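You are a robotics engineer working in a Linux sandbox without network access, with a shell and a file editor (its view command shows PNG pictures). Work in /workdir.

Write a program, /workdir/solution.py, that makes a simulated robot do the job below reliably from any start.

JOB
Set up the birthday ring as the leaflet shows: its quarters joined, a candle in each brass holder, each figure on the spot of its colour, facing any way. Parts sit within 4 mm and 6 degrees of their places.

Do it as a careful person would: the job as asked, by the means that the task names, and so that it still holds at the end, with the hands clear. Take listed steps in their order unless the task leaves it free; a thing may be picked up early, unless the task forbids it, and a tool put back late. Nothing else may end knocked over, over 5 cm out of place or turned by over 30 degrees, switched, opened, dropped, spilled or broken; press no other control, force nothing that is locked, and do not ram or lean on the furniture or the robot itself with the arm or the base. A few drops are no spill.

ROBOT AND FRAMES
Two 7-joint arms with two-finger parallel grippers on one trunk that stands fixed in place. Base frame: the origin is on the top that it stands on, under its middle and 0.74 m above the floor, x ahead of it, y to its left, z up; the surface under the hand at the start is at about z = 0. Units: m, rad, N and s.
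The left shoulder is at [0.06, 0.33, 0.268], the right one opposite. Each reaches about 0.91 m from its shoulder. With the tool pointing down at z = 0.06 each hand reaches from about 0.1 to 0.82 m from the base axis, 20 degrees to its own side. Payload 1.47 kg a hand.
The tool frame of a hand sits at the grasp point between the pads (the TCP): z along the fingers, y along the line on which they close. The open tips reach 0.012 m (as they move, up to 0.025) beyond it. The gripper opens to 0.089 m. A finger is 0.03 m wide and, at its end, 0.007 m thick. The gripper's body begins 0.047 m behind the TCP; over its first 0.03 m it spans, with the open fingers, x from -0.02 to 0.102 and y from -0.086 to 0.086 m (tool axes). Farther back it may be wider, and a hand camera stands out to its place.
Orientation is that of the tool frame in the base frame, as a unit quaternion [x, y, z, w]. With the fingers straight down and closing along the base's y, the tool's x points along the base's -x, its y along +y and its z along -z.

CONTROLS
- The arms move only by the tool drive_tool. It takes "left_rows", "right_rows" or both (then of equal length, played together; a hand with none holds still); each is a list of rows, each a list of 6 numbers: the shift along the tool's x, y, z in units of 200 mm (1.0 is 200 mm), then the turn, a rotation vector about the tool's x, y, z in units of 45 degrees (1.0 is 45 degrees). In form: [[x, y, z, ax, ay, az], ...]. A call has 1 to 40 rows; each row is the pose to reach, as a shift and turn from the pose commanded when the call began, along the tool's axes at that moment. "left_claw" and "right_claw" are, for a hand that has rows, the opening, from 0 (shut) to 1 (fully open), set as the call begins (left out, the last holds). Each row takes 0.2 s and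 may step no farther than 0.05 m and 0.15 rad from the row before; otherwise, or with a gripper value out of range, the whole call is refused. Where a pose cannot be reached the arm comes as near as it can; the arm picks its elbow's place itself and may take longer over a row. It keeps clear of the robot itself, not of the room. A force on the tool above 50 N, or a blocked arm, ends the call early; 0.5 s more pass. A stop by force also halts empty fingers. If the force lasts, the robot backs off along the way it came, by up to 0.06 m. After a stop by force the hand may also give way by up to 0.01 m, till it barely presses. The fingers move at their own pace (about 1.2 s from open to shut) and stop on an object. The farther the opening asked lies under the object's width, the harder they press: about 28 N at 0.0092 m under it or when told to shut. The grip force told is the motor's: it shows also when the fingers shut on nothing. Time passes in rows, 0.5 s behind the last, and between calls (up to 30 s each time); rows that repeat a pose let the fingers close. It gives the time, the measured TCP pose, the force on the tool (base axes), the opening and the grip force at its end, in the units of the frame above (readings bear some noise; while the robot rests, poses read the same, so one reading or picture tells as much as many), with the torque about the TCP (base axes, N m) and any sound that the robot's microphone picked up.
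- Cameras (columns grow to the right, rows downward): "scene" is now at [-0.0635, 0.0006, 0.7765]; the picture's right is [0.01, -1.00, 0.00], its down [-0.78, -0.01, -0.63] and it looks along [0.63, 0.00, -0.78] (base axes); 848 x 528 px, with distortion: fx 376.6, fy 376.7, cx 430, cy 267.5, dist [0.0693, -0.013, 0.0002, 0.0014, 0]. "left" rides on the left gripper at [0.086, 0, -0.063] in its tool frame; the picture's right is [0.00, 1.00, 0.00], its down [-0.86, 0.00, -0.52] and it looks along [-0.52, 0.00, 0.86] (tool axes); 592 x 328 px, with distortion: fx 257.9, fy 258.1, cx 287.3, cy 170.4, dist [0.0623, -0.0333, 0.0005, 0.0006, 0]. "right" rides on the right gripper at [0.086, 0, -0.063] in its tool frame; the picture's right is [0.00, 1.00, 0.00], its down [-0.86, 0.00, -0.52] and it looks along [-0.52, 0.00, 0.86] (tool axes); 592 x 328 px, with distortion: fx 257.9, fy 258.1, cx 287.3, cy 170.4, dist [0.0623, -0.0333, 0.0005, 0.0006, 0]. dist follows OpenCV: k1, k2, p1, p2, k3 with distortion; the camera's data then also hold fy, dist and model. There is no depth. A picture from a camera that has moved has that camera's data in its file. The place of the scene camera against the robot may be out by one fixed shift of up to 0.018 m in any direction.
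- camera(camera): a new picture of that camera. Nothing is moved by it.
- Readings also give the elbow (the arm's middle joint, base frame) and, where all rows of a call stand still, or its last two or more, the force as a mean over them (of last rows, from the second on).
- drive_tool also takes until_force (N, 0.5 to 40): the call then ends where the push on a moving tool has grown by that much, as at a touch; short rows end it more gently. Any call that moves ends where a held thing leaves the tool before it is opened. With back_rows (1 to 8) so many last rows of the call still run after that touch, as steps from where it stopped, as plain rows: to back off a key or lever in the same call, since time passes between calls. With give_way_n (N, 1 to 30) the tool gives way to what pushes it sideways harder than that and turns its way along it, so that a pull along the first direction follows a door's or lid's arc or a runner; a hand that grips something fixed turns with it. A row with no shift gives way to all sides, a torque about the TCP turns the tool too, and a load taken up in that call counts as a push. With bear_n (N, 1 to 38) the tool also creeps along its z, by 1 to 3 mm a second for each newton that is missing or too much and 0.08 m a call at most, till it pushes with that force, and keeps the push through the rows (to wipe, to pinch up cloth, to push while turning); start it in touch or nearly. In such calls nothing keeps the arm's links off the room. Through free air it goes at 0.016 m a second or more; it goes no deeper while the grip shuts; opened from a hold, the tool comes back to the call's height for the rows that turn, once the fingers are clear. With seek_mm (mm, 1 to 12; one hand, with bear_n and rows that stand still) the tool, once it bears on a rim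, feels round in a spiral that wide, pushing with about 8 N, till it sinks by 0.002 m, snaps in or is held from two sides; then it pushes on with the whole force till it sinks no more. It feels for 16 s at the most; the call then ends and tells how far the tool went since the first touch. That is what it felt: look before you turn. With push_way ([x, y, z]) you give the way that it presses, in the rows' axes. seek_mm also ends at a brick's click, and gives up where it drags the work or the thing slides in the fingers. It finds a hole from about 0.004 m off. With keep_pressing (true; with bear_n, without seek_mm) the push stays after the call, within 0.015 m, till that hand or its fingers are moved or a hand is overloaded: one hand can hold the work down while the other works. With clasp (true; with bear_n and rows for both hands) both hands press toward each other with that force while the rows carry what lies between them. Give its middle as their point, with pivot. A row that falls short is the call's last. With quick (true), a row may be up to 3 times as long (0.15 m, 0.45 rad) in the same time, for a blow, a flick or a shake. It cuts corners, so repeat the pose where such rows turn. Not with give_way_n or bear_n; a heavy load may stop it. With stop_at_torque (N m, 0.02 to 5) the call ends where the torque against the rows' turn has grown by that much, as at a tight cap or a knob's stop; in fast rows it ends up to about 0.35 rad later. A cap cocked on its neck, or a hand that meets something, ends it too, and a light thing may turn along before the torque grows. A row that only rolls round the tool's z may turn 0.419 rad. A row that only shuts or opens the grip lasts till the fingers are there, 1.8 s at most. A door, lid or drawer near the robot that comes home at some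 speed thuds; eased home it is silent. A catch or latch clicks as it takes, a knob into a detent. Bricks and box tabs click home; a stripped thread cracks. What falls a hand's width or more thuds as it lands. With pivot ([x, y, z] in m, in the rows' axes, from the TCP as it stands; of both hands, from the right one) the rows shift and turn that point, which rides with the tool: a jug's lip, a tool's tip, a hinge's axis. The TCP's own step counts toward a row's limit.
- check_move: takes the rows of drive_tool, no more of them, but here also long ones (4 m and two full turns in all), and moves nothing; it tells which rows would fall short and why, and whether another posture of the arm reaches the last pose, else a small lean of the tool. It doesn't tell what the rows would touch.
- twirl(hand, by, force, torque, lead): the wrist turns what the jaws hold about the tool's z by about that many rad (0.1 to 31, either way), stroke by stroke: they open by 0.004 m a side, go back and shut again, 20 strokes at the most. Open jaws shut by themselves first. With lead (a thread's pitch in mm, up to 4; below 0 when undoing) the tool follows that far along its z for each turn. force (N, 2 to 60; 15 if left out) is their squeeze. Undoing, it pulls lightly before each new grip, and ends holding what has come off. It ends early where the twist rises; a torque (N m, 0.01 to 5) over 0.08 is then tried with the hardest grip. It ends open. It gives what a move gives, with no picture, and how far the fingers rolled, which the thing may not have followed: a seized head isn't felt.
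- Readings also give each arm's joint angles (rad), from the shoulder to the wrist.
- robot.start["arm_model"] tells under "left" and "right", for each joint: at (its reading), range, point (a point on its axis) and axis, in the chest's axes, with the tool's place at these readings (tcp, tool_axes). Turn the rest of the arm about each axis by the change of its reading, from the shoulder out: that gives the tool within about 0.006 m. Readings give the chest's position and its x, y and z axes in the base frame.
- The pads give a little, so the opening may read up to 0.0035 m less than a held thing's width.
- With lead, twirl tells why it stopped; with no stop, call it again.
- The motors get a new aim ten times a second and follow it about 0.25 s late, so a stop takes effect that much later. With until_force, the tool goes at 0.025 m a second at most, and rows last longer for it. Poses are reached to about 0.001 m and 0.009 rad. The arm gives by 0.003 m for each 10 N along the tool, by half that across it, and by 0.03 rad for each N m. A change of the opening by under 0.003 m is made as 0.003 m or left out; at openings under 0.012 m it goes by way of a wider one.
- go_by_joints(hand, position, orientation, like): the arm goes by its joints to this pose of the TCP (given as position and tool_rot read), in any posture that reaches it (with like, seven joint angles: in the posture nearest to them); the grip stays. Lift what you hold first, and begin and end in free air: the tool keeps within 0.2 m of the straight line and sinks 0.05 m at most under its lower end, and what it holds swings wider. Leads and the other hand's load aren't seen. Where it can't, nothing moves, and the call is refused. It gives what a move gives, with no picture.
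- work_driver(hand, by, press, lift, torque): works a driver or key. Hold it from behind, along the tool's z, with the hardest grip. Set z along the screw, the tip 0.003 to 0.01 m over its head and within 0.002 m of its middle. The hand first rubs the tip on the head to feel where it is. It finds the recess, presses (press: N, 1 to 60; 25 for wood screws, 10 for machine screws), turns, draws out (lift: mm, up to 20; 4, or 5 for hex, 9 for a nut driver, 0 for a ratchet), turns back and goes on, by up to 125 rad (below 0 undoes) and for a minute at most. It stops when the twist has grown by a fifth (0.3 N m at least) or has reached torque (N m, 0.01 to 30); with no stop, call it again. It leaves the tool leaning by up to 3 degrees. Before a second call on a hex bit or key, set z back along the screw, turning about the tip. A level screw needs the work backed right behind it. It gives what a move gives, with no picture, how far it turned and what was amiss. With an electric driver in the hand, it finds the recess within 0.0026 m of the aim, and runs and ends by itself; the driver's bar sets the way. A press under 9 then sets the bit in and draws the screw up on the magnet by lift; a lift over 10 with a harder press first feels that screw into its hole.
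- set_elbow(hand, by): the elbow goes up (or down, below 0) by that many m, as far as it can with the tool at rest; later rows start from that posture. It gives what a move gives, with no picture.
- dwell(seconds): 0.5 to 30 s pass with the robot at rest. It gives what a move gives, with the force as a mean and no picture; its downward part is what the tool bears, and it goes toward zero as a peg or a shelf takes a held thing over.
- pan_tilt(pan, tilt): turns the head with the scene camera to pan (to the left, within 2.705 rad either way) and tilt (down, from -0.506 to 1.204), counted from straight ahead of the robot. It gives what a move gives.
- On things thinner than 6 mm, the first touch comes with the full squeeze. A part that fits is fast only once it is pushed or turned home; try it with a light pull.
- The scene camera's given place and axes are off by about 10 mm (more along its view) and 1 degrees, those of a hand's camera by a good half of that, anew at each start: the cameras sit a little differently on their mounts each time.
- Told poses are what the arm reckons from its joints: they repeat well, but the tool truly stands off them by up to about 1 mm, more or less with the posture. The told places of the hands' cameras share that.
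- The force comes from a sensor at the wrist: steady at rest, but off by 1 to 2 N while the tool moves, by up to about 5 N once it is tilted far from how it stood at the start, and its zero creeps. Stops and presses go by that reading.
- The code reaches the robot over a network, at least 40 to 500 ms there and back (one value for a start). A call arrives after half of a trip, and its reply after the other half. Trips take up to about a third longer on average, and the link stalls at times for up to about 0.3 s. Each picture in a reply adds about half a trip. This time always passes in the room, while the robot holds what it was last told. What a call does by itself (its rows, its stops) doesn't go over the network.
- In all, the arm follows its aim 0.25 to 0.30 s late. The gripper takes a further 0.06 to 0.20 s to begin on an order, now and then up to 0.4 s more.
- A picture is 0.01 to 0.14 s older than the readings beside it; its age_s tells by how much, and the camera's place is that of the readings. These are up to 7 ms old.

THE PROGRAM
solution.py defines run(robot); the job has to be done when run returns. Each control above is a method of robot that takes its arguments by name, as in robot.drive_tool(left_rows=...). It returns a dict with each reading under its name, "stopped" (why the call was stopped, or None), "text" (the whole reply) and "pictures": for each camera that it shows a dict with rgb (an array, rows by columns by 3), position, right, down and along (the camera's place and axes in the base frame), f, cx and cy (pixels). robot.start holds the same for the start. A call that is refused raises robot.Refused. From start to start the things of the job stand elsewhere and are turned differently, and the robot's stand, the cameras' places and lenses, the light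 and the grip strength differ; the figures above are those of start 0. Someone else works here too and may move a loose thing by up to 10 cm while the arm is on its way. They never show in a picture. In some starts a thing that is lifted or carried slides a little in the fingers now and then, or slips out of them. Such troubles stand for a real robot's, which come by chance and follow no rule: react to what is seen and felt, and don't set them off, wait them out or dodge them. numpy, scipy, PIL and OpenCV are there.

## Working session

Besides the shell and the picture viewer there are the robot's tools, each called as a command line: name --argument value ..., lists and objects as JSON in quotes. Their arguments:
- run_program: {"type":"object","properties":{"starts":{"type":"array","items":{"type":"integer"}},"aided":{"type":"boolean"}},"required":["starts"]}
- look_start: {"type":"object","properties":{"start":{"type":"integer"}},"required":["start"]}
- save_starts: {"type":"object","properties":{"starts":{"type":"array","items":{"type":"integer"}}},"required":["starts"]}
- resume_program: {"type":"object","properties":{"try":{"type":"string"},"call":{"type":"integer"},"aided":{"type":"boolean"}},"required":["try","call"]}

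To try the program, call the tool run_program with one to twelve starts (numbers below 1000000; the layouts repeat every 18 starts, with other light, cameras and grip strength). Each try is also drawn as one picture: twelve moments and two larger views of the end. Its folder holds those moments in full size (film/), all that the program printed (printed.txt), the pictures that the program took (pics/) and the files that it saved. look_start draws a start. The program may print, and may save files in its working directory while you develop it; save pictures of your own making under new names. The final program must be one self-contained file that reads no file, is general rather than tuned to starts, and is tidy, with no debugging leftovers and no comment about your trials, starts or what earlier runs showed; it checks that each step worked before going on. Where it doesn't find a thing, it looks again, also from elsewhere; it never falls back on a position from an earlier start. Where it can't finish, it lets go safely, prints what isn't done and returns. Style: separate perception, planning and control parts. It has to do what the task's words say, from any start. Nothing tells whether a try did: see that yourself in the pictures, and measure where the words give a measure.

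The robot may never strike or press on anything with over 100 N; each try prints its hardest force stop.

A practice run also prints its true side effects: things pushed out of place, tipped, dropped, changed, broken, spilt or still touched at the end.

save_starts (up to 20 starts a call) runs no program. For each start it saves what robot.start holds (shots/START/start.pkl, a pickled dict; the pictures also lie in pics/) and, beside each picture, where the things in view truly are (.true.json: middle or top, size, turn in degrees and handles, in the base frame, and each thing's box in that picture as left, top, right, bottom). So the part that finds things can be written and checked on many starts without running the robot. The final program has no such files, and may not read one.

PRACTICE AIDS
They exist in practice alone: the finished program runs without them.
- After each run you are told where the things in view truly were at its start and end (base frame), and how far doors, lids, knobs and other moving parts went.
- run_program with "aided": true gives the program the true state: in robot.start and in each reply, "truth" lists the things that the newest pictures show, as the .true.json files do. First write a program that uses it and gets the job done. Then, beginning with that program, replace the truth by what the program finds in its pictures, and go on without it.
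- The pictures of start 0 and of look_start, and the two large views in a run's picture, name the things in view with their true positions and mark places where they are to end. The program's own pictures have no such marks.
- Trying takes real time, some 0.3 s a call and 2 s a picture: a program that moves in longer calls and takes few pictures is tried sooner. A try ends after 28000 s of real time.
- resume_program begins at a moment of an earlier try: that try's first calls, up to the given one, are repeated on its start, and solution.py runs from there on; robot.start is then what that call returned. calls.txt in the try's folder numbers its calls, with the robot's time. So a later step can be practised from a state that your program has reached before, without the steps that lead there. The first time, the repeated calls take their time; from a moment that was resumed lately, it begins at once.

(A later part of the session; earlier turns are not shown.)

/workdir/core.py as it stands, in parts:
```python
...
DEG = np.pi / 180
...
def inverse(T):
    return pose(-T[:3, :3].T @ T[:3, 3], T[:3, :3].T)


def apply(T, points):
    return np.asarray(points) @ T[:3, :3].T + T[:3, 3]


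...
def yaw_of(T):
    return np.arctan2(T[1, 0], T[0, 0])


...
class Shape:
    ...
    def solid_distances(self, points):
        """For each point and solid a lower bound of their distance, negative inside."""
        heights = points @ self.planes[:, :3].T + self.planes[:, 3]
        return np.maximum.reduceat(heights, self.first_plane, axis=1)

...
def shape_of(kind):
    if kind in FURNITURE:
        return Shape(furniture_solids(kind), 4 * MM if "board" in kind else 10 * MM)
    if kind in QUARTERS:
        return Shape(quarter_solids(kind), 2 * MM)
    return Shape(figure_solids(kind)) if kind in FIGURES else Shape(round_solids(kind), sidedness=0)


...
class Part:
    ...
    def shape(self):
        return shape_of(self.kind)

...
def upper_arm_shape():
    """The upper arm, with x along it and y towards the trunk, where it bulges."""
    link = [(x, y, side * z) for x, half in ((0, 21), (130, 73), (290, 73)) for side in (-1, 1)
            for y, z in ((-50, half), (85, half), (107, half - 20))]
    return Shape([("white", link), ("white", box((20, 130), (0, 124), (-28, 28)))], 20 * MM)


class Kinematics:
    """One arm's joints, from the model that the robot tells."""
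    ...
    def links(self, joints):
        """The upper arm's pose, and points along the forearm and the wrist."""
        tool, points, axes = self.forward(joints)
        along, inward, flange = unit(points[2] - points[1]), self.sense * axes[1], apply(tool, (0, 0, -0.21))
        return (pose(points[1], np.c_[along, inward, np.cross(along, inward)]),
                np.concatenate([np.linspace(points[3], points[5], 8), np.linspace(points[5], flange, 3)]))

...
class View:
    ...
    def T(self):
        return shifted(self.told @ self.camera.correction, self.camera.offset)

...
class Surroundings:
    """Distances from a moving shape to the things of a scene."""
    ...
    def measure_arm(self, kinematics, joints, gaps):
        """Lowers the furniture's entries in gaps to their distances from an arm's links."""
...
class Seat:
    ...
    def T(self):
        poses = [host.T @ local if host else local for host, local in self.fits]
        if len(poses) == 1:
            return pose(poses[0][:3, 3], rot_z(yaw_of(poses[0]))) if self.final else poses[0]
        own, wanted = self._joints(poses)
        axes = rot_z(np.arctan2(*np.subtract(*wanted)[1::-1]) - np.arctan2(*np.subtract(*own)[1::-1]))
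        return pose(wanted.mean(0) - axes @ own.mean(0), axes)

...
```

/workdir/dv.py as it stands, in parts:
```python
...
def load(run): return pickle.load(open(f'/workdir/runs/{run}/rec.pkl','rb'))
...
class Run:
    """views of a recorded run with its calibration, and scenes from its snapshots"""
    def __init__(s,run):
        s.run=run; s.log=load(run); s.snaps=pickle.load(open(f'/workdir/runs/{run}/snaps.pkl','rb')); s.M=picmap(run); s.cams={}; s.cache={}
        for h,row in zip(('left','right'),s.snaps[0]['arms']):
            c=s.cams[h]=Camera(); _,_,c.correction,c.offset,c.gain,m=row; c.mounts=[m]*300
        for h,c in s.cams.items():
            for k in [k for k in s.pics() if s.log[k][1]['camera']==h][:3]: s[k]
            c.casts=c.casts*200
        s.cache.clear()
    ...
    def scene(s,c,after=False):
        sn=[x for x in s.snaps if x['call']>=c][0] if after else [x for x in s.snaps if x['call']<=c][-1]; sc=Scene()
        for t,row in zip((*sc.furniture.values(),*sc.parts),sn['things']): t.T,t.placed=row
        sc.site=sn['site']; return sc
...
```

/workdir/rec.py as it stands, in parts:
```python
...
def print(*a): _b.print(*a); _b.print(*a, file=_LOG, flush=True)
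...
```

View /workdir/v/e1.png

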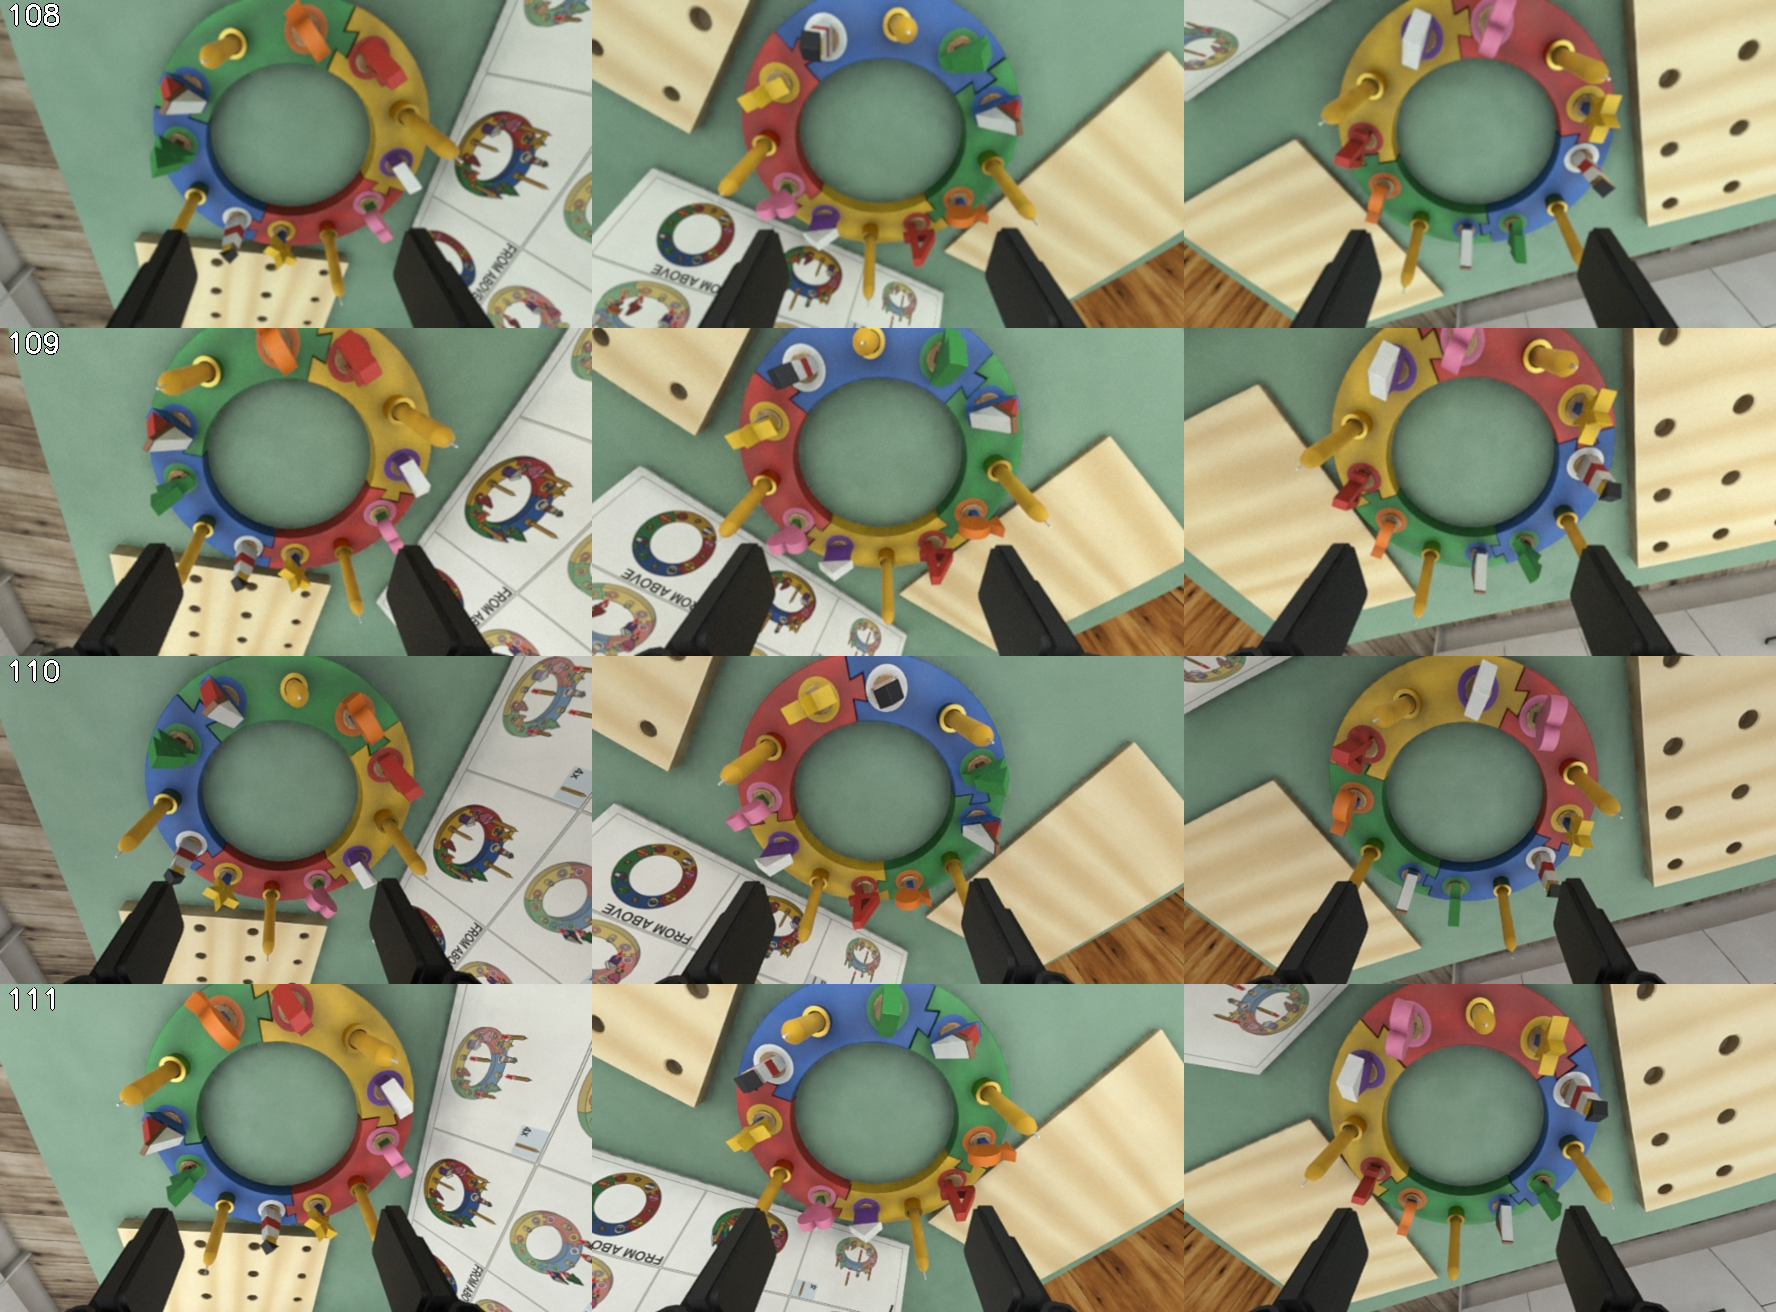

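View /workdir/v/e2.png

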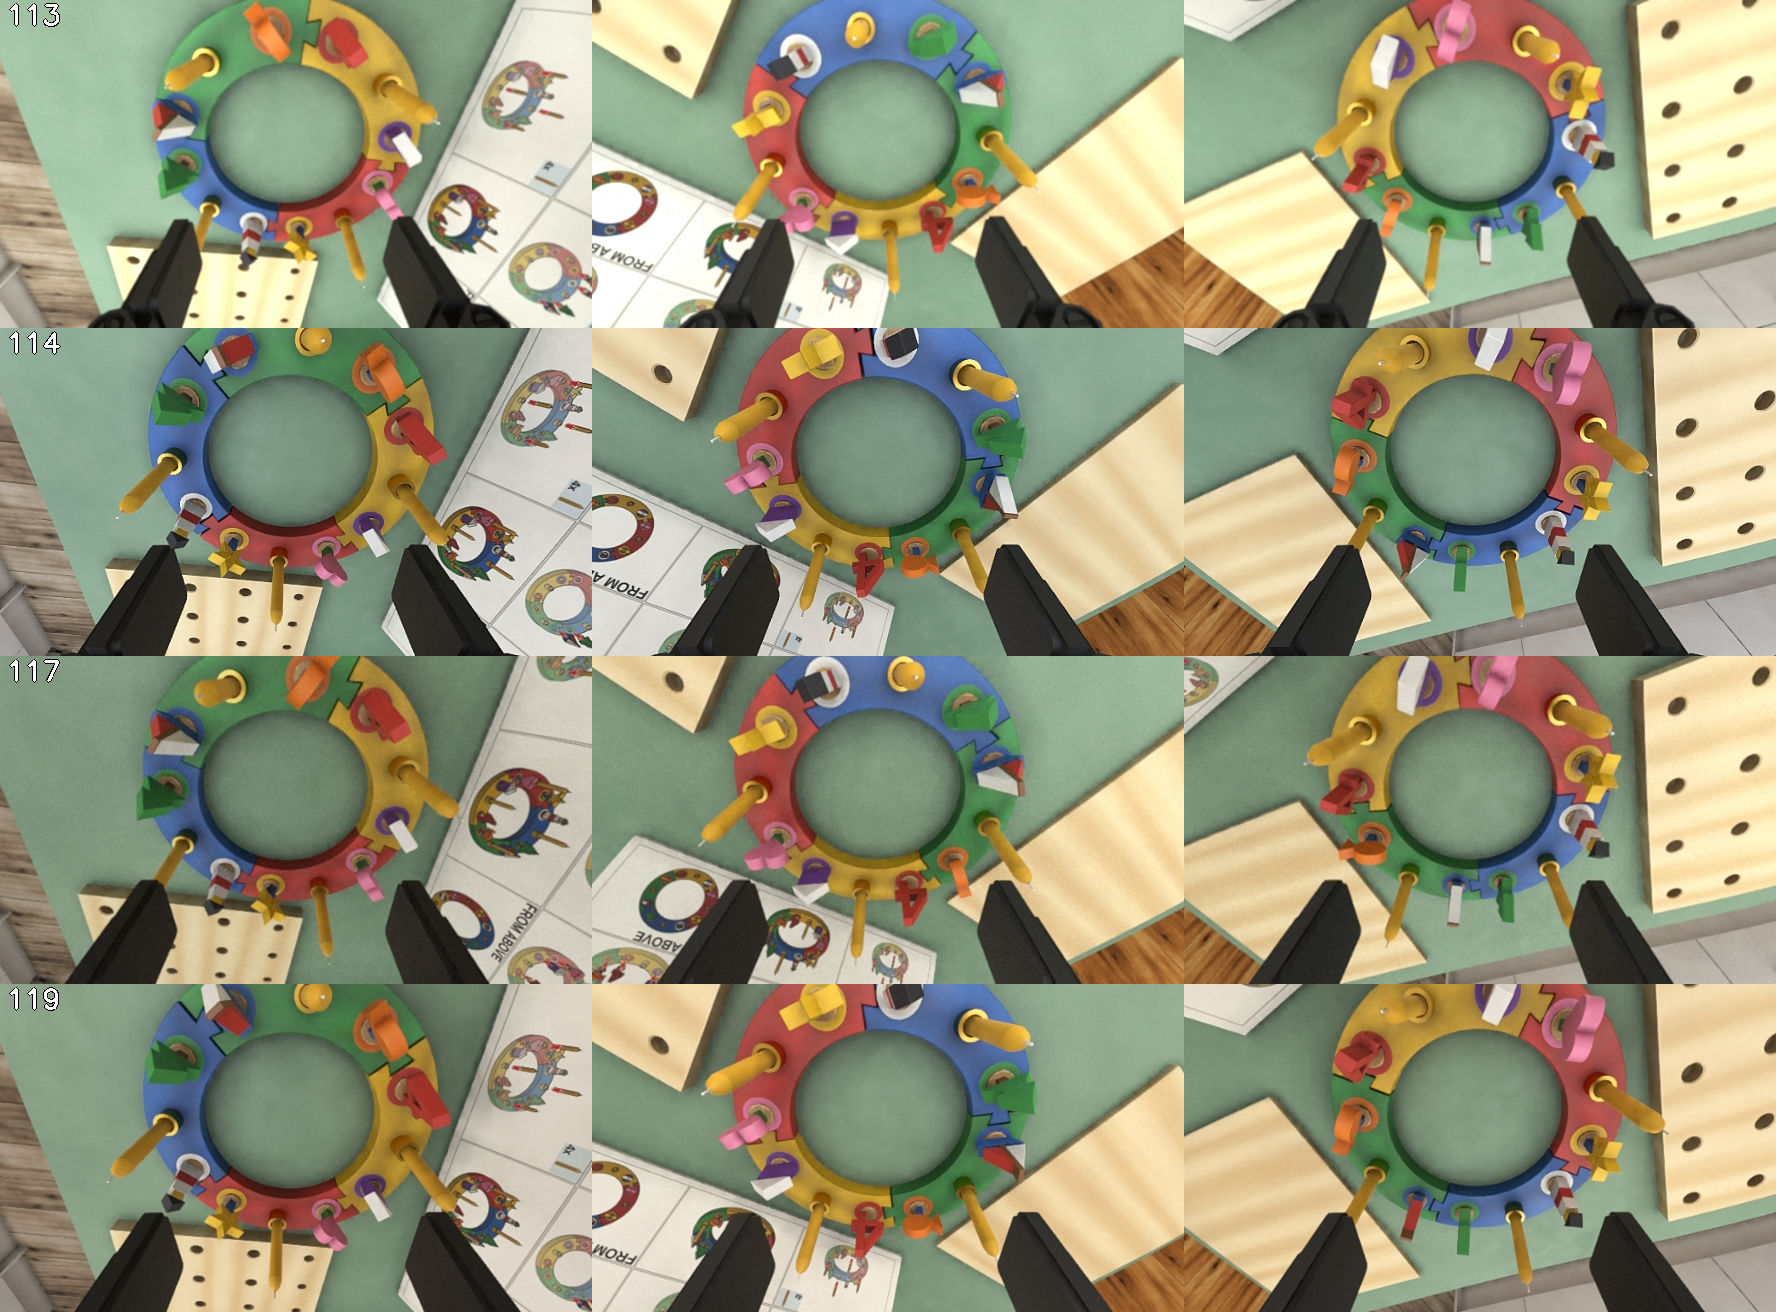

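View /workdir/v/e3.png

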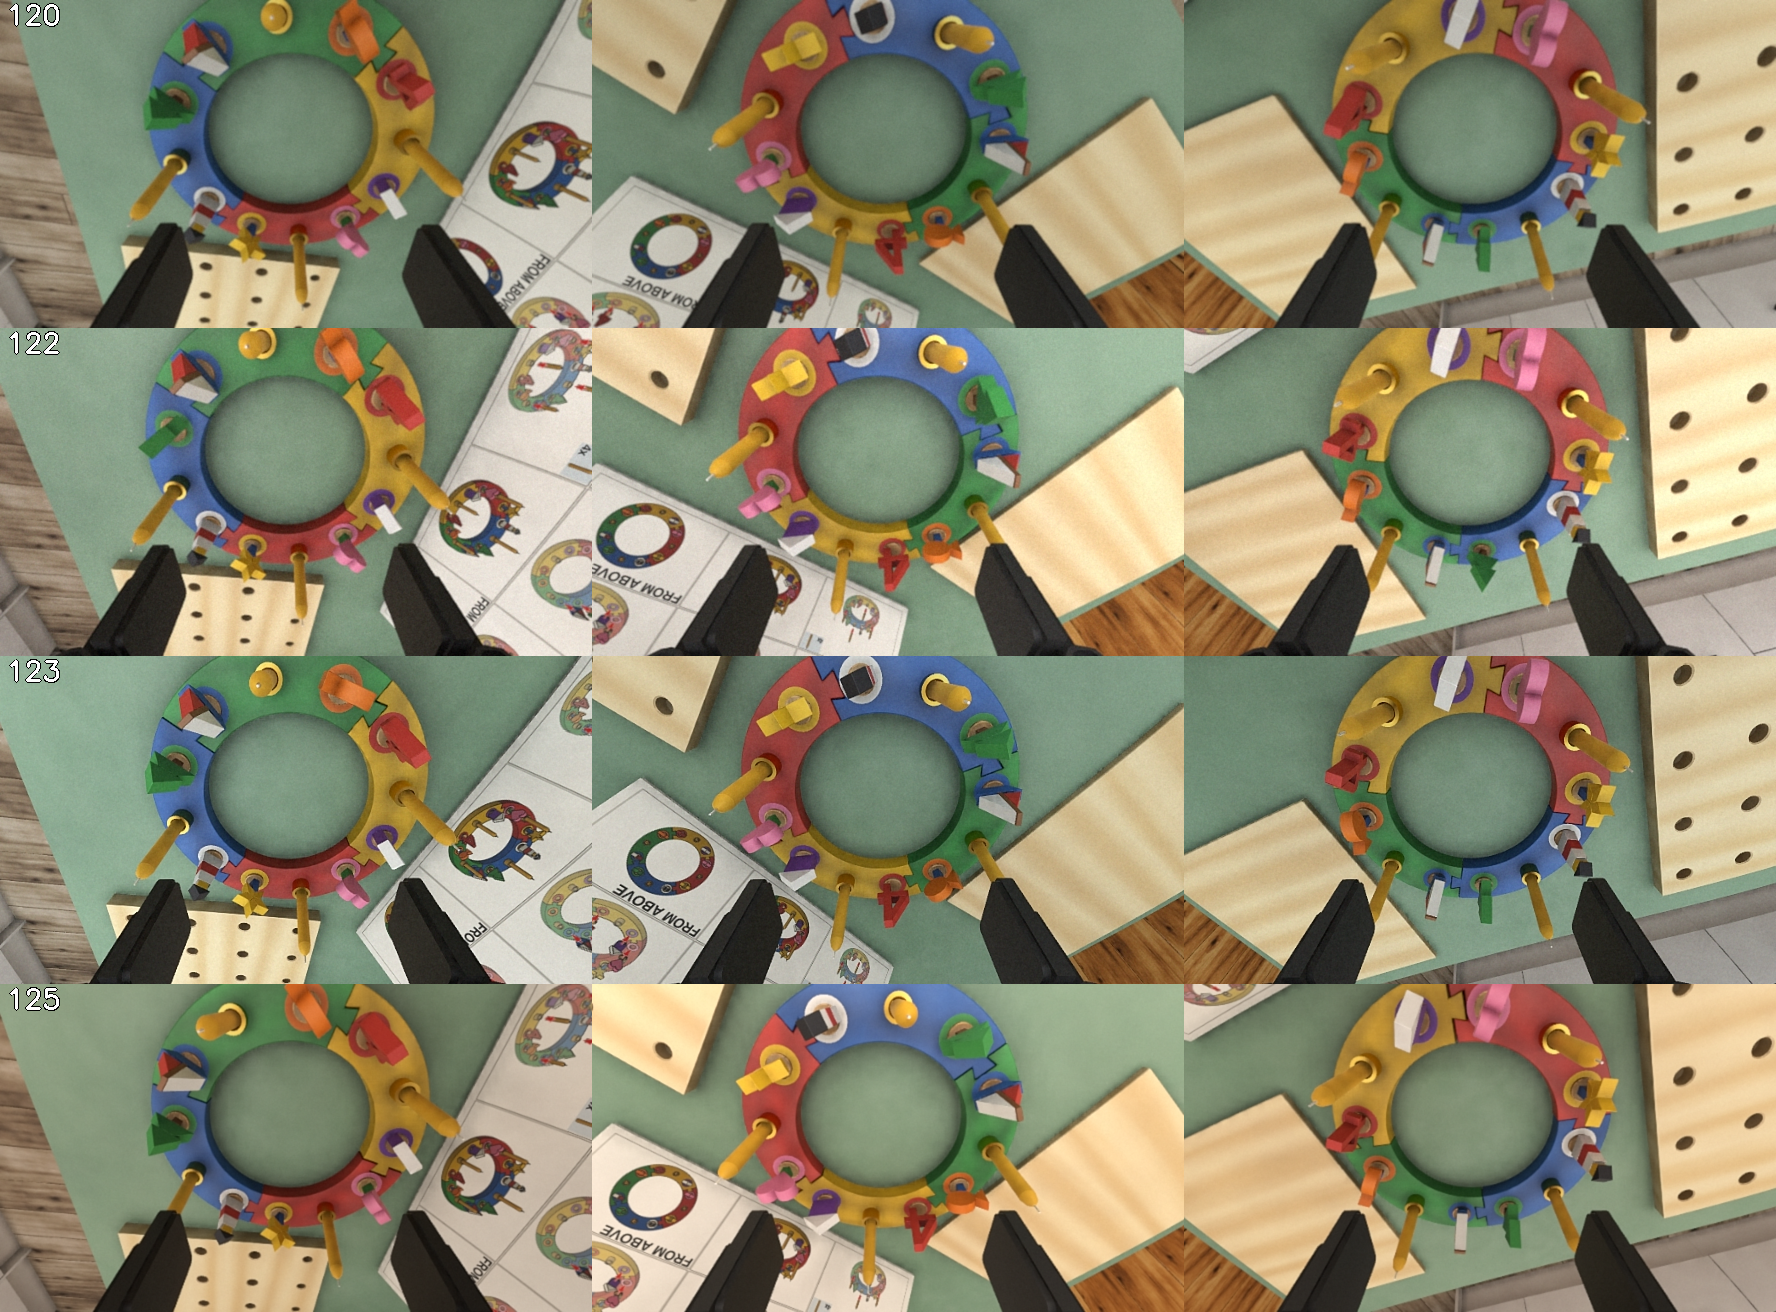

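```bash
cd /workdir && cat > t46.py <<'E'
from dv import *
run='026_start111'
R=Run(run); sc=R.scene(303); st=R.log[0][2]
K=Kinematics(st['arm_model']['left'],st['chest position'])
around=Surroundings(sc)
for n,t in sc.furniture.items(): print(n,t.T[:3,3],yaw_of(t.T)/DEG)
a=np.array(R.log[312][2]['left_joint angles']); b=np.array(R.log[313][1]['like']); c=np.array(R.log[313][2]['left_joint angles'])
lf=sc.furniture['leaflet']
for s in np.linspace(0,1,11):
    j=a+(b-a)*s
    g=around.measure_arm(K,j,{})
    ua,_=K.links(j); e=apply(inverse(ua)@lf.T,lf.shape.probes); d=upper_arm_shape().solid_distances(e); i=np.unravel_index(d.argmin(),d.shape)
    print(round(s,1),j[:4],{t.kind:round(v*1000,1) for t,v in g.items() if v<0.05},(e[i[0]]*1000).round(),i[1],(lf.shape.probes[i[0]]*1000).round())
for j in (c,np.array(R.log[314][2]['left_joint angles'])):
    print(j[:4],{t.kind:round(v*1000,1) for t,v in around.measure_arm(K,j,{}).items() if v<0.05})
print(apply(lf.T,lf.shape.corners))
E
python t46.py; cat x_arm.py | head -40; grep -l "leant on" runs/0[12]*/printed.txt runs/0[12]*/log.txt 2>/dev/null
```

```text
table [ 0.7574  0.4396 -0.    ] 0.18761652122269196
counter [ 0.7574  0.4396 -0.    ] 0.18761652122269196
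leaflet [0.3131 0.0375 0.    ] 11.35106210989639
peg board [ 0.5447  0.2595 -0.    ] 0.9896270277188663
quarter board [ 0.5598 -0.2786  0.    ] -1.463322736304551
0.0 [ 0.012  0.794 -0.012  1.119] {'leaflet': np.float64(14.6)} [ 48. 110.  44.] 1 [-150.  215.  270.]
0.1 [0.0202 0.7898 0.0231 1.132 ] {'leaflet': np.float64(15.5)} [ 48. 110.  45.] 1 [-150.  215.  270.]
0.2 [0.0285 0.7856 0.0581 1.1449] {'leaflet': np.float64(16.3)} [ 49. 109.  46.] 1 [-150.  215.  270.]
0.3 [0.0367 0.7814 0.0932 1.1579] {'leaflet': np.float64(17.2)} [ 49. 109.  47.] 1 [-150.  215.  270.]
0.4 [0.045  0.7771 0.1282 1.1708] {'leaflet': np.float64(18.0)} [ 50. 108.  48.] 1 [-150.  215.  270.]
0.5 [0.0532 0.7729 0.1633 1.1838] {'leaflet': np.float64(18.3)} [ 50. 108.  48.] 0 [-150.  215.  270.]
0.6 [0.0614 0.7687 0.1983 1.1968] {'leaflet': np.float64(18.4)} [ 50. 107.  49.] 0 [-150.  215.  270.]
0.7 [0.0697 0.7645 0.2334 1.2097] {'leaflet': np.float64(18.5)} [ 51. 106.  50.] 0 [-150.  215.  270.]
0.8 [0.0779 0.7603 0.2684 1.2227] {'leaflet': np.float64(18.6)} [ 51. 106.  51.] 0 [-150.  215.  270.]
0.9 [0.0861 0.7561 0.3035 1.2357] {'leaflet': np.float64(18.7)} [ 52. 105.  52.] 0 [-150.  215.  270.]
1.0 [0.0944 0.7519 0.3385 1.2486] {'leaflet': np.float64(18.8)} [ 52. 105.  53.] 0 [-150.  215.  270.]
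[0.099 0.759 0.332 1.237] {'leaflet': np.float64(18.4)}
[0.099 0.735 0.335 1.192] {'leaflet': np.float64(19.7)}
[[ 0.3554 -0.1733  0.    ]
 [ 0.2707  0.2483  0.    ]
 [ 0.2083 -0.2028  0.27  ]
 [ 0.1237  0.2187  0.27  ]
 [ 0.2083 -0.2028  0.    ]
 [ 0.1237  0.2187  0.    ]]

_LAY={(0.3904, -0.0304, 0.3311, 0.3619, 0.2889, 0.3155): ('left', [[0.9948, -0.10188, -0.0, 0.28206], [0.10188, 0.9948, 0.0, 0.05389], [0.0, -0.0, 1.0, 0.0], [0.0, 0.0, 0.0, 1.0]]), (0.51, -0.0932, 0.2513, 0.3994, 0.3831, 0.2926): ('left', [[0.99612, -0.088, -0.0, 0.31839], [0.088, 0.99612, 0.0, 0.0806], [0.0, -0.0, 1.0, 0.0], [0.0, 0.0, 0.0, 1.0]]), (0.4561, 0.0776, 0.2687, 0.453, 0.4608, 0.304): ('right', [[0.99974, -0.02286, -0.0, 0.26051], [0.02286, 0.99974, -0.0, -0.02714], [0.0, 0.0, 1.0, 0.0], [0.0, 0.0, 0.0, 1.0]]), (0.4619, -0.0241, 0.3359, 0.4846, 0.4467, 0.2526): ('right', [[0.99456, -0.10417, -0.0, 0.28094], [0.10417, 0.99456, -0.0, -0.02514], [0.0, 0.0, 1.0, 0.0], [0.0, 0.0, 0.0, 1.0]]), (0.5549, -0.0835, 0.27, 0.4856, 0.4449, 0.3207): ('left', [[0.99957, -0.02916, -0.0, 0.30368], [0.02916, 0.99957, 0.0, 0.05213], [0.0, -0.0, 1.0, 0.0], [0.0, 0.0, 0.0, 1.0]]), (0.4622, 0.0136, 0.3202, 0.3395, 0.3141, 0.3518): ('left', [[0.99096, -0.13416, -0.0, 0.31785], [0.13416, 0.99096, 0.0, 0.06573], [0.0, -0.0, 1.0, 0.0], [0.0, 0.0, 0.0, 1.0]])}
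def _exp(job):
    st=_R.start; key=np.array(list(st['right_position'])+list(st['left_position']))
    side,T=_LAY[min(_LAY,key=lambda k:np.linalg.norm(np.array(k)-key))]; P=apply(np.array(T),shape_of('leaflet').probes)
    left,right=job.pilot.arms
    left.go([pose((0.42, 0.27, 0.32), tool_axes(90 * DEG * np.sign(left.read("joint angles")[6]))),PARKING['left']]); right.go([PARKING['right']])
    a=left if side=='left' else right; k=a.kinematics; m=1 if side=='left' else -1
    def est(): return cdist(k.links(a.read('joint angles'))[0],P).min()
    for h in (-45,-35,-25,-15,-5):
        at=lambda r,z: pose(np.r_[k.shoulder[:2],z]+polar(r,m*h*DEG),tool_axes(m*h*DEG))
        a.go([at(0.45,0.25),at(0.45,0.15)]); a.straighten(); r=0.45
        while r<0.69:
            r+=0.03 if est()>0.088 else 0.008
            ok=a.go([at(r,0.15)],step=0.004 if est()<0.088 else 0.03)
            if 'leant' in a.reading['text'] or not ok: break
        _p('RES',side,h,round(r,3),'leant' in a.reading['text'],round(est(),4),a.read('joint angles').tolist())
        a.go([at(0.45,0.15)])
Job.build=_exp
Job.finish=lambda job:None
runs/012_start12/printed.txt
runs/012_start7/printed.txt
runs/013_start23/printed.txt
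runs/013_start28/printed.txt
runs/014_start46/log.txt
runs/016_start52/log.txt
runs/022_start52/log.txt
runs/026_start111/log.txt
```

```bash
cd /workdir && cat > t47.py <<'E'
from dv import *
import os,collections
D=collections.defaultdict(list)
for d in sorted(glob.glob('runs/0[12]*_start*')):
    if not os.path.exists(d+'/snaps.pkl'): continue
    sn=pickle.load(open(d+'/snaps.pkl','rb'))
    if not sn or len(sn[0]['things'])!=25: continue
    T=sn[-1]['things'][2][0]
    if T is None: continue
    s=int(d.split('start')[1].split('_')[0]); D[s%18].append((d[5:],T))
for k in sorted(D):
    print(k,' | '.join(f'{n.replace("_start",":")} {T[0,3]*1000:.0f} {T[1,3]*1000:.0f} {yaw_of(T)/DEG:.1f}' for n,T in D[k]))
E
python t47.py; grep -h -B1 -A1 "leant on" runs/014_start46/log.txt runs/016_start52/log.txt runs/022_start52/log.txt | cut -c1-200; grep -n "" runs/026_start111/calls.txt | sed -n 312,316p | cut -c1-300
```

```text
0 019:54 338 -24 2.9 | 026:108 336 -25 2.9
1 013:19 270 -9 -4.8 | 026:109 270 -8 -4.7
2 016:38 317 4 -2.3 | 026:110 317 5 -2.2
3 022:57 315 38 11.3 | 026:111 313 37 11.4
4 013:22 297 17 -13.8 | 014:40 297 15 -13.9 | 025:94 297 17 -13.9
5 013:23 304 52 1.6 | 026:113 304 52 1.5
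6 013:24 309 50 1.4 | 026:114 308 53 1.5
7 014:25 282 52 5.7 | 024:79 287 52 4.3 | 025:97 287 59 4.3
8 022:62 282 -3 -0.1 | 023:62 282 -3 -0.1 | 024:80 283 0 -0.0 | 025:98 284 -1 -0.1
9 014:27 281 -25 5.9 | 024:81 281 -25 6.0 | 026:117 281 -27 6.0
10 013:28 281 -6 -3.5 | 014:46 282 -6 -3.7 | 024:82 281 -9 -3.7 | 025:100 282 -6 -3.5
11 022:65 318 66 7.7 | 026:119 318 66 7.8
12 014:30 259 -29 1.3 | 026:120 263 -30 2.2
13 013:31 318 81 5.0 | 024:85 318 81 5.0 | 025:103 317 80 5.1
14 011:14 316 20 0.4 | 022:68 316 22 0.2 | 026:122 316 21 0.4
15 022:69 304 -7 -14.7 | 026:123 302 -7 -14.6
16 014:34 304 19 1.3 | 016:52 303 21 1.4 | 022:52 303 20 1.3 | 024:70 303 19 1.3 | 025:88 302 19 1.2
17 011:17 326 11 -1.5 | 026:125 327 12 -1.5
[59]     elbow 111 -> 65 1.2s (-0.1 0.1 0.7)(-0.0 0.0 0.1)
[62]     !! the right upper arm leant on something, up to 5 N
[62]     ROLL 0.75 [ 0.56  0.89 -0.19  1.24  1.16  0.94 -1.76] -> [-0.03  1.03  0.75  1.31  0.22  0.63 -1.36] 1.9s (0.1 -0.1 -0.2)(-0.1 0.1 0.0)
[63]     refit holder (0.3 -0.3 -0.1)(-0.4 -0.0 0.1) 0.73
[64]     !! the right upper arm leant on something, up to 9 N
Trouble: the fingers met something beside the holder.
--
[284] MOVE holder l c3.6 (g0.0 p0.0 r0.0) w21 [0.735 0.217 0.031] az-3 lean4 -> [0.485 0.075 0.031] az-45 lean3 tilt77 t=623
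[286]     !! the left upper arm leant on something, up to 15 N
[286]     sweep l 1/2 17.1s [-0.33  1.    0.91  1.15 -0.79  1.25  0.47] (0.8 0.4 0.6)(-0.0 -0.2 0.4) 
Trouble: the left hand was stopped on its way.
[287]     !! the left upper arm leant on something, up to 13 N
[287]     sweep l 3/1 1.7s [-0.34  0.9   0.91  1.15 -0.79  1.25  0.47] (10.1 4.2 41.0)(10.6 -4.5 -112.8) !! joints off 1.52
--
[343]     sweep r 1/2 13.8s [-0.11 -0.1  -0.09  1.95 -0.01  1.3  -0.2 ] (-0.6 -0.1 0.1)(0.1 0.0 0.1) 
[346]     !! the left upper arm leant on something, up to 19 N
[346]     sweep l 1/3 109.0s [-0.35  0.99  0.92  1.18 -0.8   1.23  0.46] (1.5 0.7 0.9)(0.2 0.3 -0.0) 
Trouble: the left hand was stopped on its way.
[347]     !! the left upper arm leant on something, up to 18 N
[347]     sweep l 1/1 2.5s [-0.09  0.81  0.46  1.27 -0.4   1.19  1.27] (9.0 -18.0 -49.4)(2.0 3.1 -60.8) !! joints off 0.82
--
[373]     refit holder (0.3 -0.4 -0.1)(-0.1 -2.4 -0.1) 0.76
[374]     !! the left upper arm leant on something, up to 7 N
[375]     !! the left upper arm leant on something, up to 7 N
Trouble: something is in the way above the holder.
--
[279]     sweep r 1/2 4.9s [-0.2  -0.1  -0.    1.95 -0.    1.3  -0.2 ] (0.1 -0.2 1.2)(-0.2 0.0 -0.2) 
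[282]     !! the left upper arm leant on something, up to 23 N
[282]     sweep l 1/3 130.4s [-0.3   1.02  0.92  1.05 -0.77  1.4   0.4 ] (-0.1 0.8 1.0)(0.2 0.2 0.0) 
Trouble: the left hand was stopped on its way.
[283]     !! the left upper arm leant on something, up to 23 N
[283]     sweep l 1/1 3.3s [-0.08  0.92  0.48  1.08 -0.4   1.32  1.25] (-16.6 -10.4 -38.0)(-0.9 5.2 -60.1) !! joints off 0.85
312:312 622.5 s drive_tool
313:313 625.4 s go_by_joints
314:314 627.4 s drive_tool
315:315 629.9 s go_by_joints
316:316 632.4 s go_by_joints
```

```bash
cd /workdir && cat > t48.py <<'E'
from dv import *
import os
rows=[]
for d in sorted(glob.glob('runs/0[12]*_start*')):
    if not os.path.exists(d+'/snaps.pkl') or not os.path.exists(d+'/rec.pkl'): continue
    sn=pickle.load(open(d+'/snaps.pkl','rb'))
    if not sn or len(sn[0]['things'])!=25: continue
    T=sn[-1]['things'][2][0]
    if T is None: continue
    L=pickle.load(open(d+'/rec.pkl','rb'))
    if L[0] is None: continue
    st=L[0][2]; P=apply(T,shape_of('leaflet').probes); P=P[P[:,2]>0.2]
    for h in('left','right'):
        K=Kinematics(st['arm_model'][h],st['chest position']); prev=np.array(st[h+'_joint angles'])
        for c,(n,kw,r) in enumerate(L):
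            if isinstance(r,str) or h+'_joint angles' not in r or n in('camera','start'): continue
            j=np.array(r[h+'_joint angles'])
            if np.abs(j-prev).max()<0.003: continue
            hit=f'{h} upper arm leant' in r['text']; best=(1,)
            for s in np.linspace(0,1,2+int(np.abs(j-prev)[:2].max()/0.05)):
                q=prev+(j-prev)*s
                if q[1]<0.3: continue
                ua,_=K.links(q); e=apply(inverse(ua),P); dd=upper_arm_shape().solid_distances(e).min(1); i=dd.argmin()
                if dd[i]<0.03: rows.append((d[5:],h,c,hit,dd[i],*e[i],*q[:4]))
            prev=j
pickle.dump(rows,open('v/armrows.pkl','wb'))
E
time python t48.py; python - <<'E'
import pickle,numpy as np
np.set_printoptions(precision=2,suppress=True,linewidth=200)
R=pickle.load(open('/workdir/v/armrows.pkl','rb'))
A=np.array([r[4:] for r in R]); hit=np.array([r[3] for r in R])
print(len(R),hit.sum())
seen={}
for r in R:
    if r[3]: seen.setdefault(r[:3],[]).append(r[4:])
for k,v in seen.items():
    v=np.array(v); b=v[v[:,0].argmin()]; print('HIT',k,(b[:4]*1000).round(),b[4:])
d=np.linalg.norm(A[:,1:4]-np.array([50,108,48])/1000,axis=1)
seen={}
for i in np.argsort(d):
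    if d[i]<0.016 and not hit[i]: seen.setdefault(R[i][:3],i)
for k,i in list(seen.items())[:45]: print('free',k,(A[i,:4]*1000).round(),A[i,4:])
E
```

```text
6758 116
HIT ('013_start23', 'left', 141) [ 4. 73. 64. 54.] [ 0.04  0.91 -0.17  1.24]
HIT ('013_start23', 'left', 142) [ 4. 73. 64. 54.] [ 0.04  0.91 -0.17  1.24]
HIT ('013_start28', 'left', 240) [ -2. 111.  59.  63.] [0.49 1.04 0.08 1.68]
HIT ('013_start28', 'right', 63) [ -2.  98.  67. -58.] [ 0.58  1.02 -0.19  1.18]
HIT ('013_start28', 'right', 64) [ -2.  98.  67. -58.] [ 0.58  1.02 -0.19  1.18]
HIT ('013_start28', 'right', 79) [ -1.  73. 106. -30.] [0.18 1.16 0.51 1.18]
HIT ('013_start28', 'right', 80) [ -1.  73. 106. -30.] [0.18 1.16 0.51 1.18]
HIT ('013_start28', 'right', 122) [ -1.  91.  78. -56.] [ 0.48  1.   -0.13  1.23]
HIT ('013_start28', 'right', 123) [ -1.  91.  78. -56.] [ 0.48  1.   -0.13  1.23]
HIT ('013_start28', 'right', 124) [ -2.  91.  79. -55.] [ 0.48  1.01 -0.13  1.22]
HIT ('013_start28', 'right', 125) [ -2.  91.  79. -55.] [ 0.48  1.01 -0.13  1.22]
HIT ('013_start28', 'right', 126) [ -2.  91.  79. -55.] [ 0.48  1.   -0.13  1.23]
HIT ('014_start46', 'right', 62) [ -1.  48. 120. -27.] [-0.03  1.03  0.75  1.31]
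HIT ('014_start46', 'right', 64) [ -7.  64. 114. -21.] [0.08 1.23 0.72 1.17]
HIT ('016_start52', 'left', 286) [ -2.  44. 121.  26.] [-0.33  1.    0.91  1.15]
HIT ('016_start52', 'left', 287) [ -2.  44. 121.  26.] [-0.33  1.    0.91  1.15]
HIT ('016_start52', 'left', 346) [ -2.  42. 122.  25.] [-0.35  0.99  0.92  1.18]
HIT ('016_start52', 'left', 347) [ -2.  42. 122.  25.] [-0.35  0.99  0.92  1.18]
HIT ('016_start52', 'left', 374) [ -2.  41. 122.  25.] [-0.35  0.98  0.91  1.19]
HIT ('016_start52', 'left', 375) [ -2.  41. 122.  26.] [-0.35  0.97  0.9   1.2 ]
HIT ('022_start52', 'left', 282) [ -1.  48. 120.  27.] [-0.3   1.02  0.93  1.05]
HIT ('022_start52', 'left', 283) [ -1.  48. 120.  27.] [-0.3   1.02  0.93  1.05]
HIT ('026_start111', 'left', 313) [ 16.  48. 110.  44.] [ 0.01  0.79 -0.01  1.12]
free ('026_start111', 'left', 304) [ 18.  52. 107.  47.] [ 0.06  0.8  -0.01  1.11]
free ('026_start111', 'left', 171) [ 21.  48. 108.  49.] [ 0.04  0.74 -0.27  1.23]
free ('026_start111', 'left', 173) [ 21.  48. 108.  49.] [ 0.04  0.74 -0.27  1.23]
free ('026_start111', 'left', 175) [ 21.  48. 108.  49.] [ 0.04  0.74 -0.27  1.23]
free ('026_start111', 'left', 168) [ 21.  50. 106.  51.] [ 0.07  0.74 -0.32  1.23]
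free ('026_start111', 'left', 177) [ 20.  46. 109.  48.] [ 0.03  0.74 -0.25  1.23]
free ('026_start111', 'left', 236) [ 22.  46. 108.  50.] [ 0.04  0.71 -0.23  1.42]
free ('026_start111', 'left', 312) [ 16.  48. 110.  44.] [ 0.01  0.79 -0.01  1.12]
free ('022_start57', 'left', 190) [ 23.  45. 109.  51.] [ 0.02  0.7  -0.    1.3 ]
free ('016_start52', 'left', 371) [ 20.  55. 108.  51.] [-0.12  0.8   0.64  1.38]
free ('026_start111', 'left', 165) [ 16.  55. 106.  46.] [ 0.08  0.84 -0.31  1.31]
free ('026_start111', 'left', 167) [ 16.  55. 106.  46.] [ 0.08  0.84 -0.31  1.31]
free ('026_start111', 'left', 306) [ 15.  48. 111.  43.] [ 0.01  0.81 -0.01  1.09]
free ('016_start52', 'left', 136) [ 21.  54. 107.  52.] [-0.12  0.78  0.05  1.19]
free ('016_start52', 'left', 137) [ 21.  54. 107.  52.] [-0.12  0.78  0.05  1.19]
free ('026_start111', 'left', 314) [ 20.  53. 104.  53.] [0.1  0.76 0.33 1.24]
free ('025_start88', 'left', 72) [ 21.  55. 108.  52.] [-0.11  0.79  0.04  1.36]
free ('022_start57', 'left', 171) [ 24.  44. 109.  52.] [ 0.02  0.68 -0.01  1.34]
free ('026_start111', 'left', 315) [ 21.  51. 104.  54.] [0.1  0.73 0.34 1.19]
free ('026_start111', 'left', 229) [ 18.  44. 111.  46.] [ 0.    0.73 -0.26  1.45]
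free ('025_start88', 'left', 66) [ 21.  56. 108.  52.] [-0.1   0.79  0.02  1.37]
free ('025_start88', 'left', 68) [ 21.  56. 108.  52.] [-0.1   0.79  0.02  1.37]
free ('026_start111', 'left', 227) [ 21.  43. 110.  49.] [ 0.02  0.69 -0.28  1.44]
free ('026_start111', 'left', 226) [ 21.  43. 110.  49.] [ 0.02  0.69 -0.28  1.45]
free ('022_start52', 'left', 390) [ 19.  57. 109.  49.] [-0.12  0.84 -0.01  1.3 ]
free ('022_start52', 'left', 391) [ 19.  57. 109.  49.] [-0.12  0.84 -0.01  1.3 ]
free ('024_start70', 'left', 75) [ 24.  53. 109.  55.] [-0.12  0.74  0.03  1.36]
free ('022_start52', 'left', 394) [ 18.  57. 109.  48.] [-0.12  0.84 -0.01  1.3 ]
free ('024_start70', 'left', 420) [ 24.  53. 109.  55.] [-0.12  0.74 -0.02  1.2 ]
free ('024_start70', 'left', 418) [ 24.  53. 109.  55.] [-0.12  0.74 -0.02  1.2 ]
free ('022_start57', 'left', 170) [ 16.  45. 112.  44.] [-0.02  0.76 -0.01  1.3 ]
free ('024_start70', 'left', 416) [ 24.  53. 108.  55.] [-0.12  0.75 -0.02  1.19]
free ('024_start70', 'left', 751) [ 24.  53. 108.  55.] [-0.11  0.74 -0.03  1.2 ]
free ('024_start70', 'left', 749) [ 24.  53. 108.  55.] [-0.11  0.74 -0.03  1.2 ]
free ('016_start52', 'left', 130) [ 20.  56. 106.  53.] [-0.1   0.79  0.03  1.28]
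free ('024_start70', 'left', 351) [ 23.  54. 108.  55.] [-0.11  0.76 -0.01  1.32]
free ('024_start70', 'left', 337) [ 23.  54. 108.  55.] [-0.11  0.76 -0.    1.33]
free ('024_start70', 'left', 352) [ 23.  54. 108.  55.] [-0.11  0.76 -0.01  1.32]
free ('024_start70', 'left', 338) [ 23.  54. 108.  55.] [-0.11  0.76 -0.    1.33]
free ('024_start70', 'left', 251) [ 19.  58. 109.  49.] [-0.12  0.85  0.28  1.33]
free ('016_start52', 'left', 377) [ 20.  56. 106.  53.] [-0.1   0.79  0.46  1.29]
free ('016_start52', 'left', 376) [ 20.  56. 106.  53.] [-0.1   0.79  0.46  1.29]
free ('022_start57', 'left', 166) [ 13.  48. 112.  41.] [-0.02  0.84 -0.01  1.35]
free ('022_start57', 'left', 167) [ 13.  48. 112.  41.] [-0.02  0.84 -0.01  1.35]
free ('014_start34', 'left', 65) [ 24.  55. 109.  55.] [-0.11  0.76  0.04  1.21]
real	0m6.906s
user	0m7.036s
sys	0m0.052s
```

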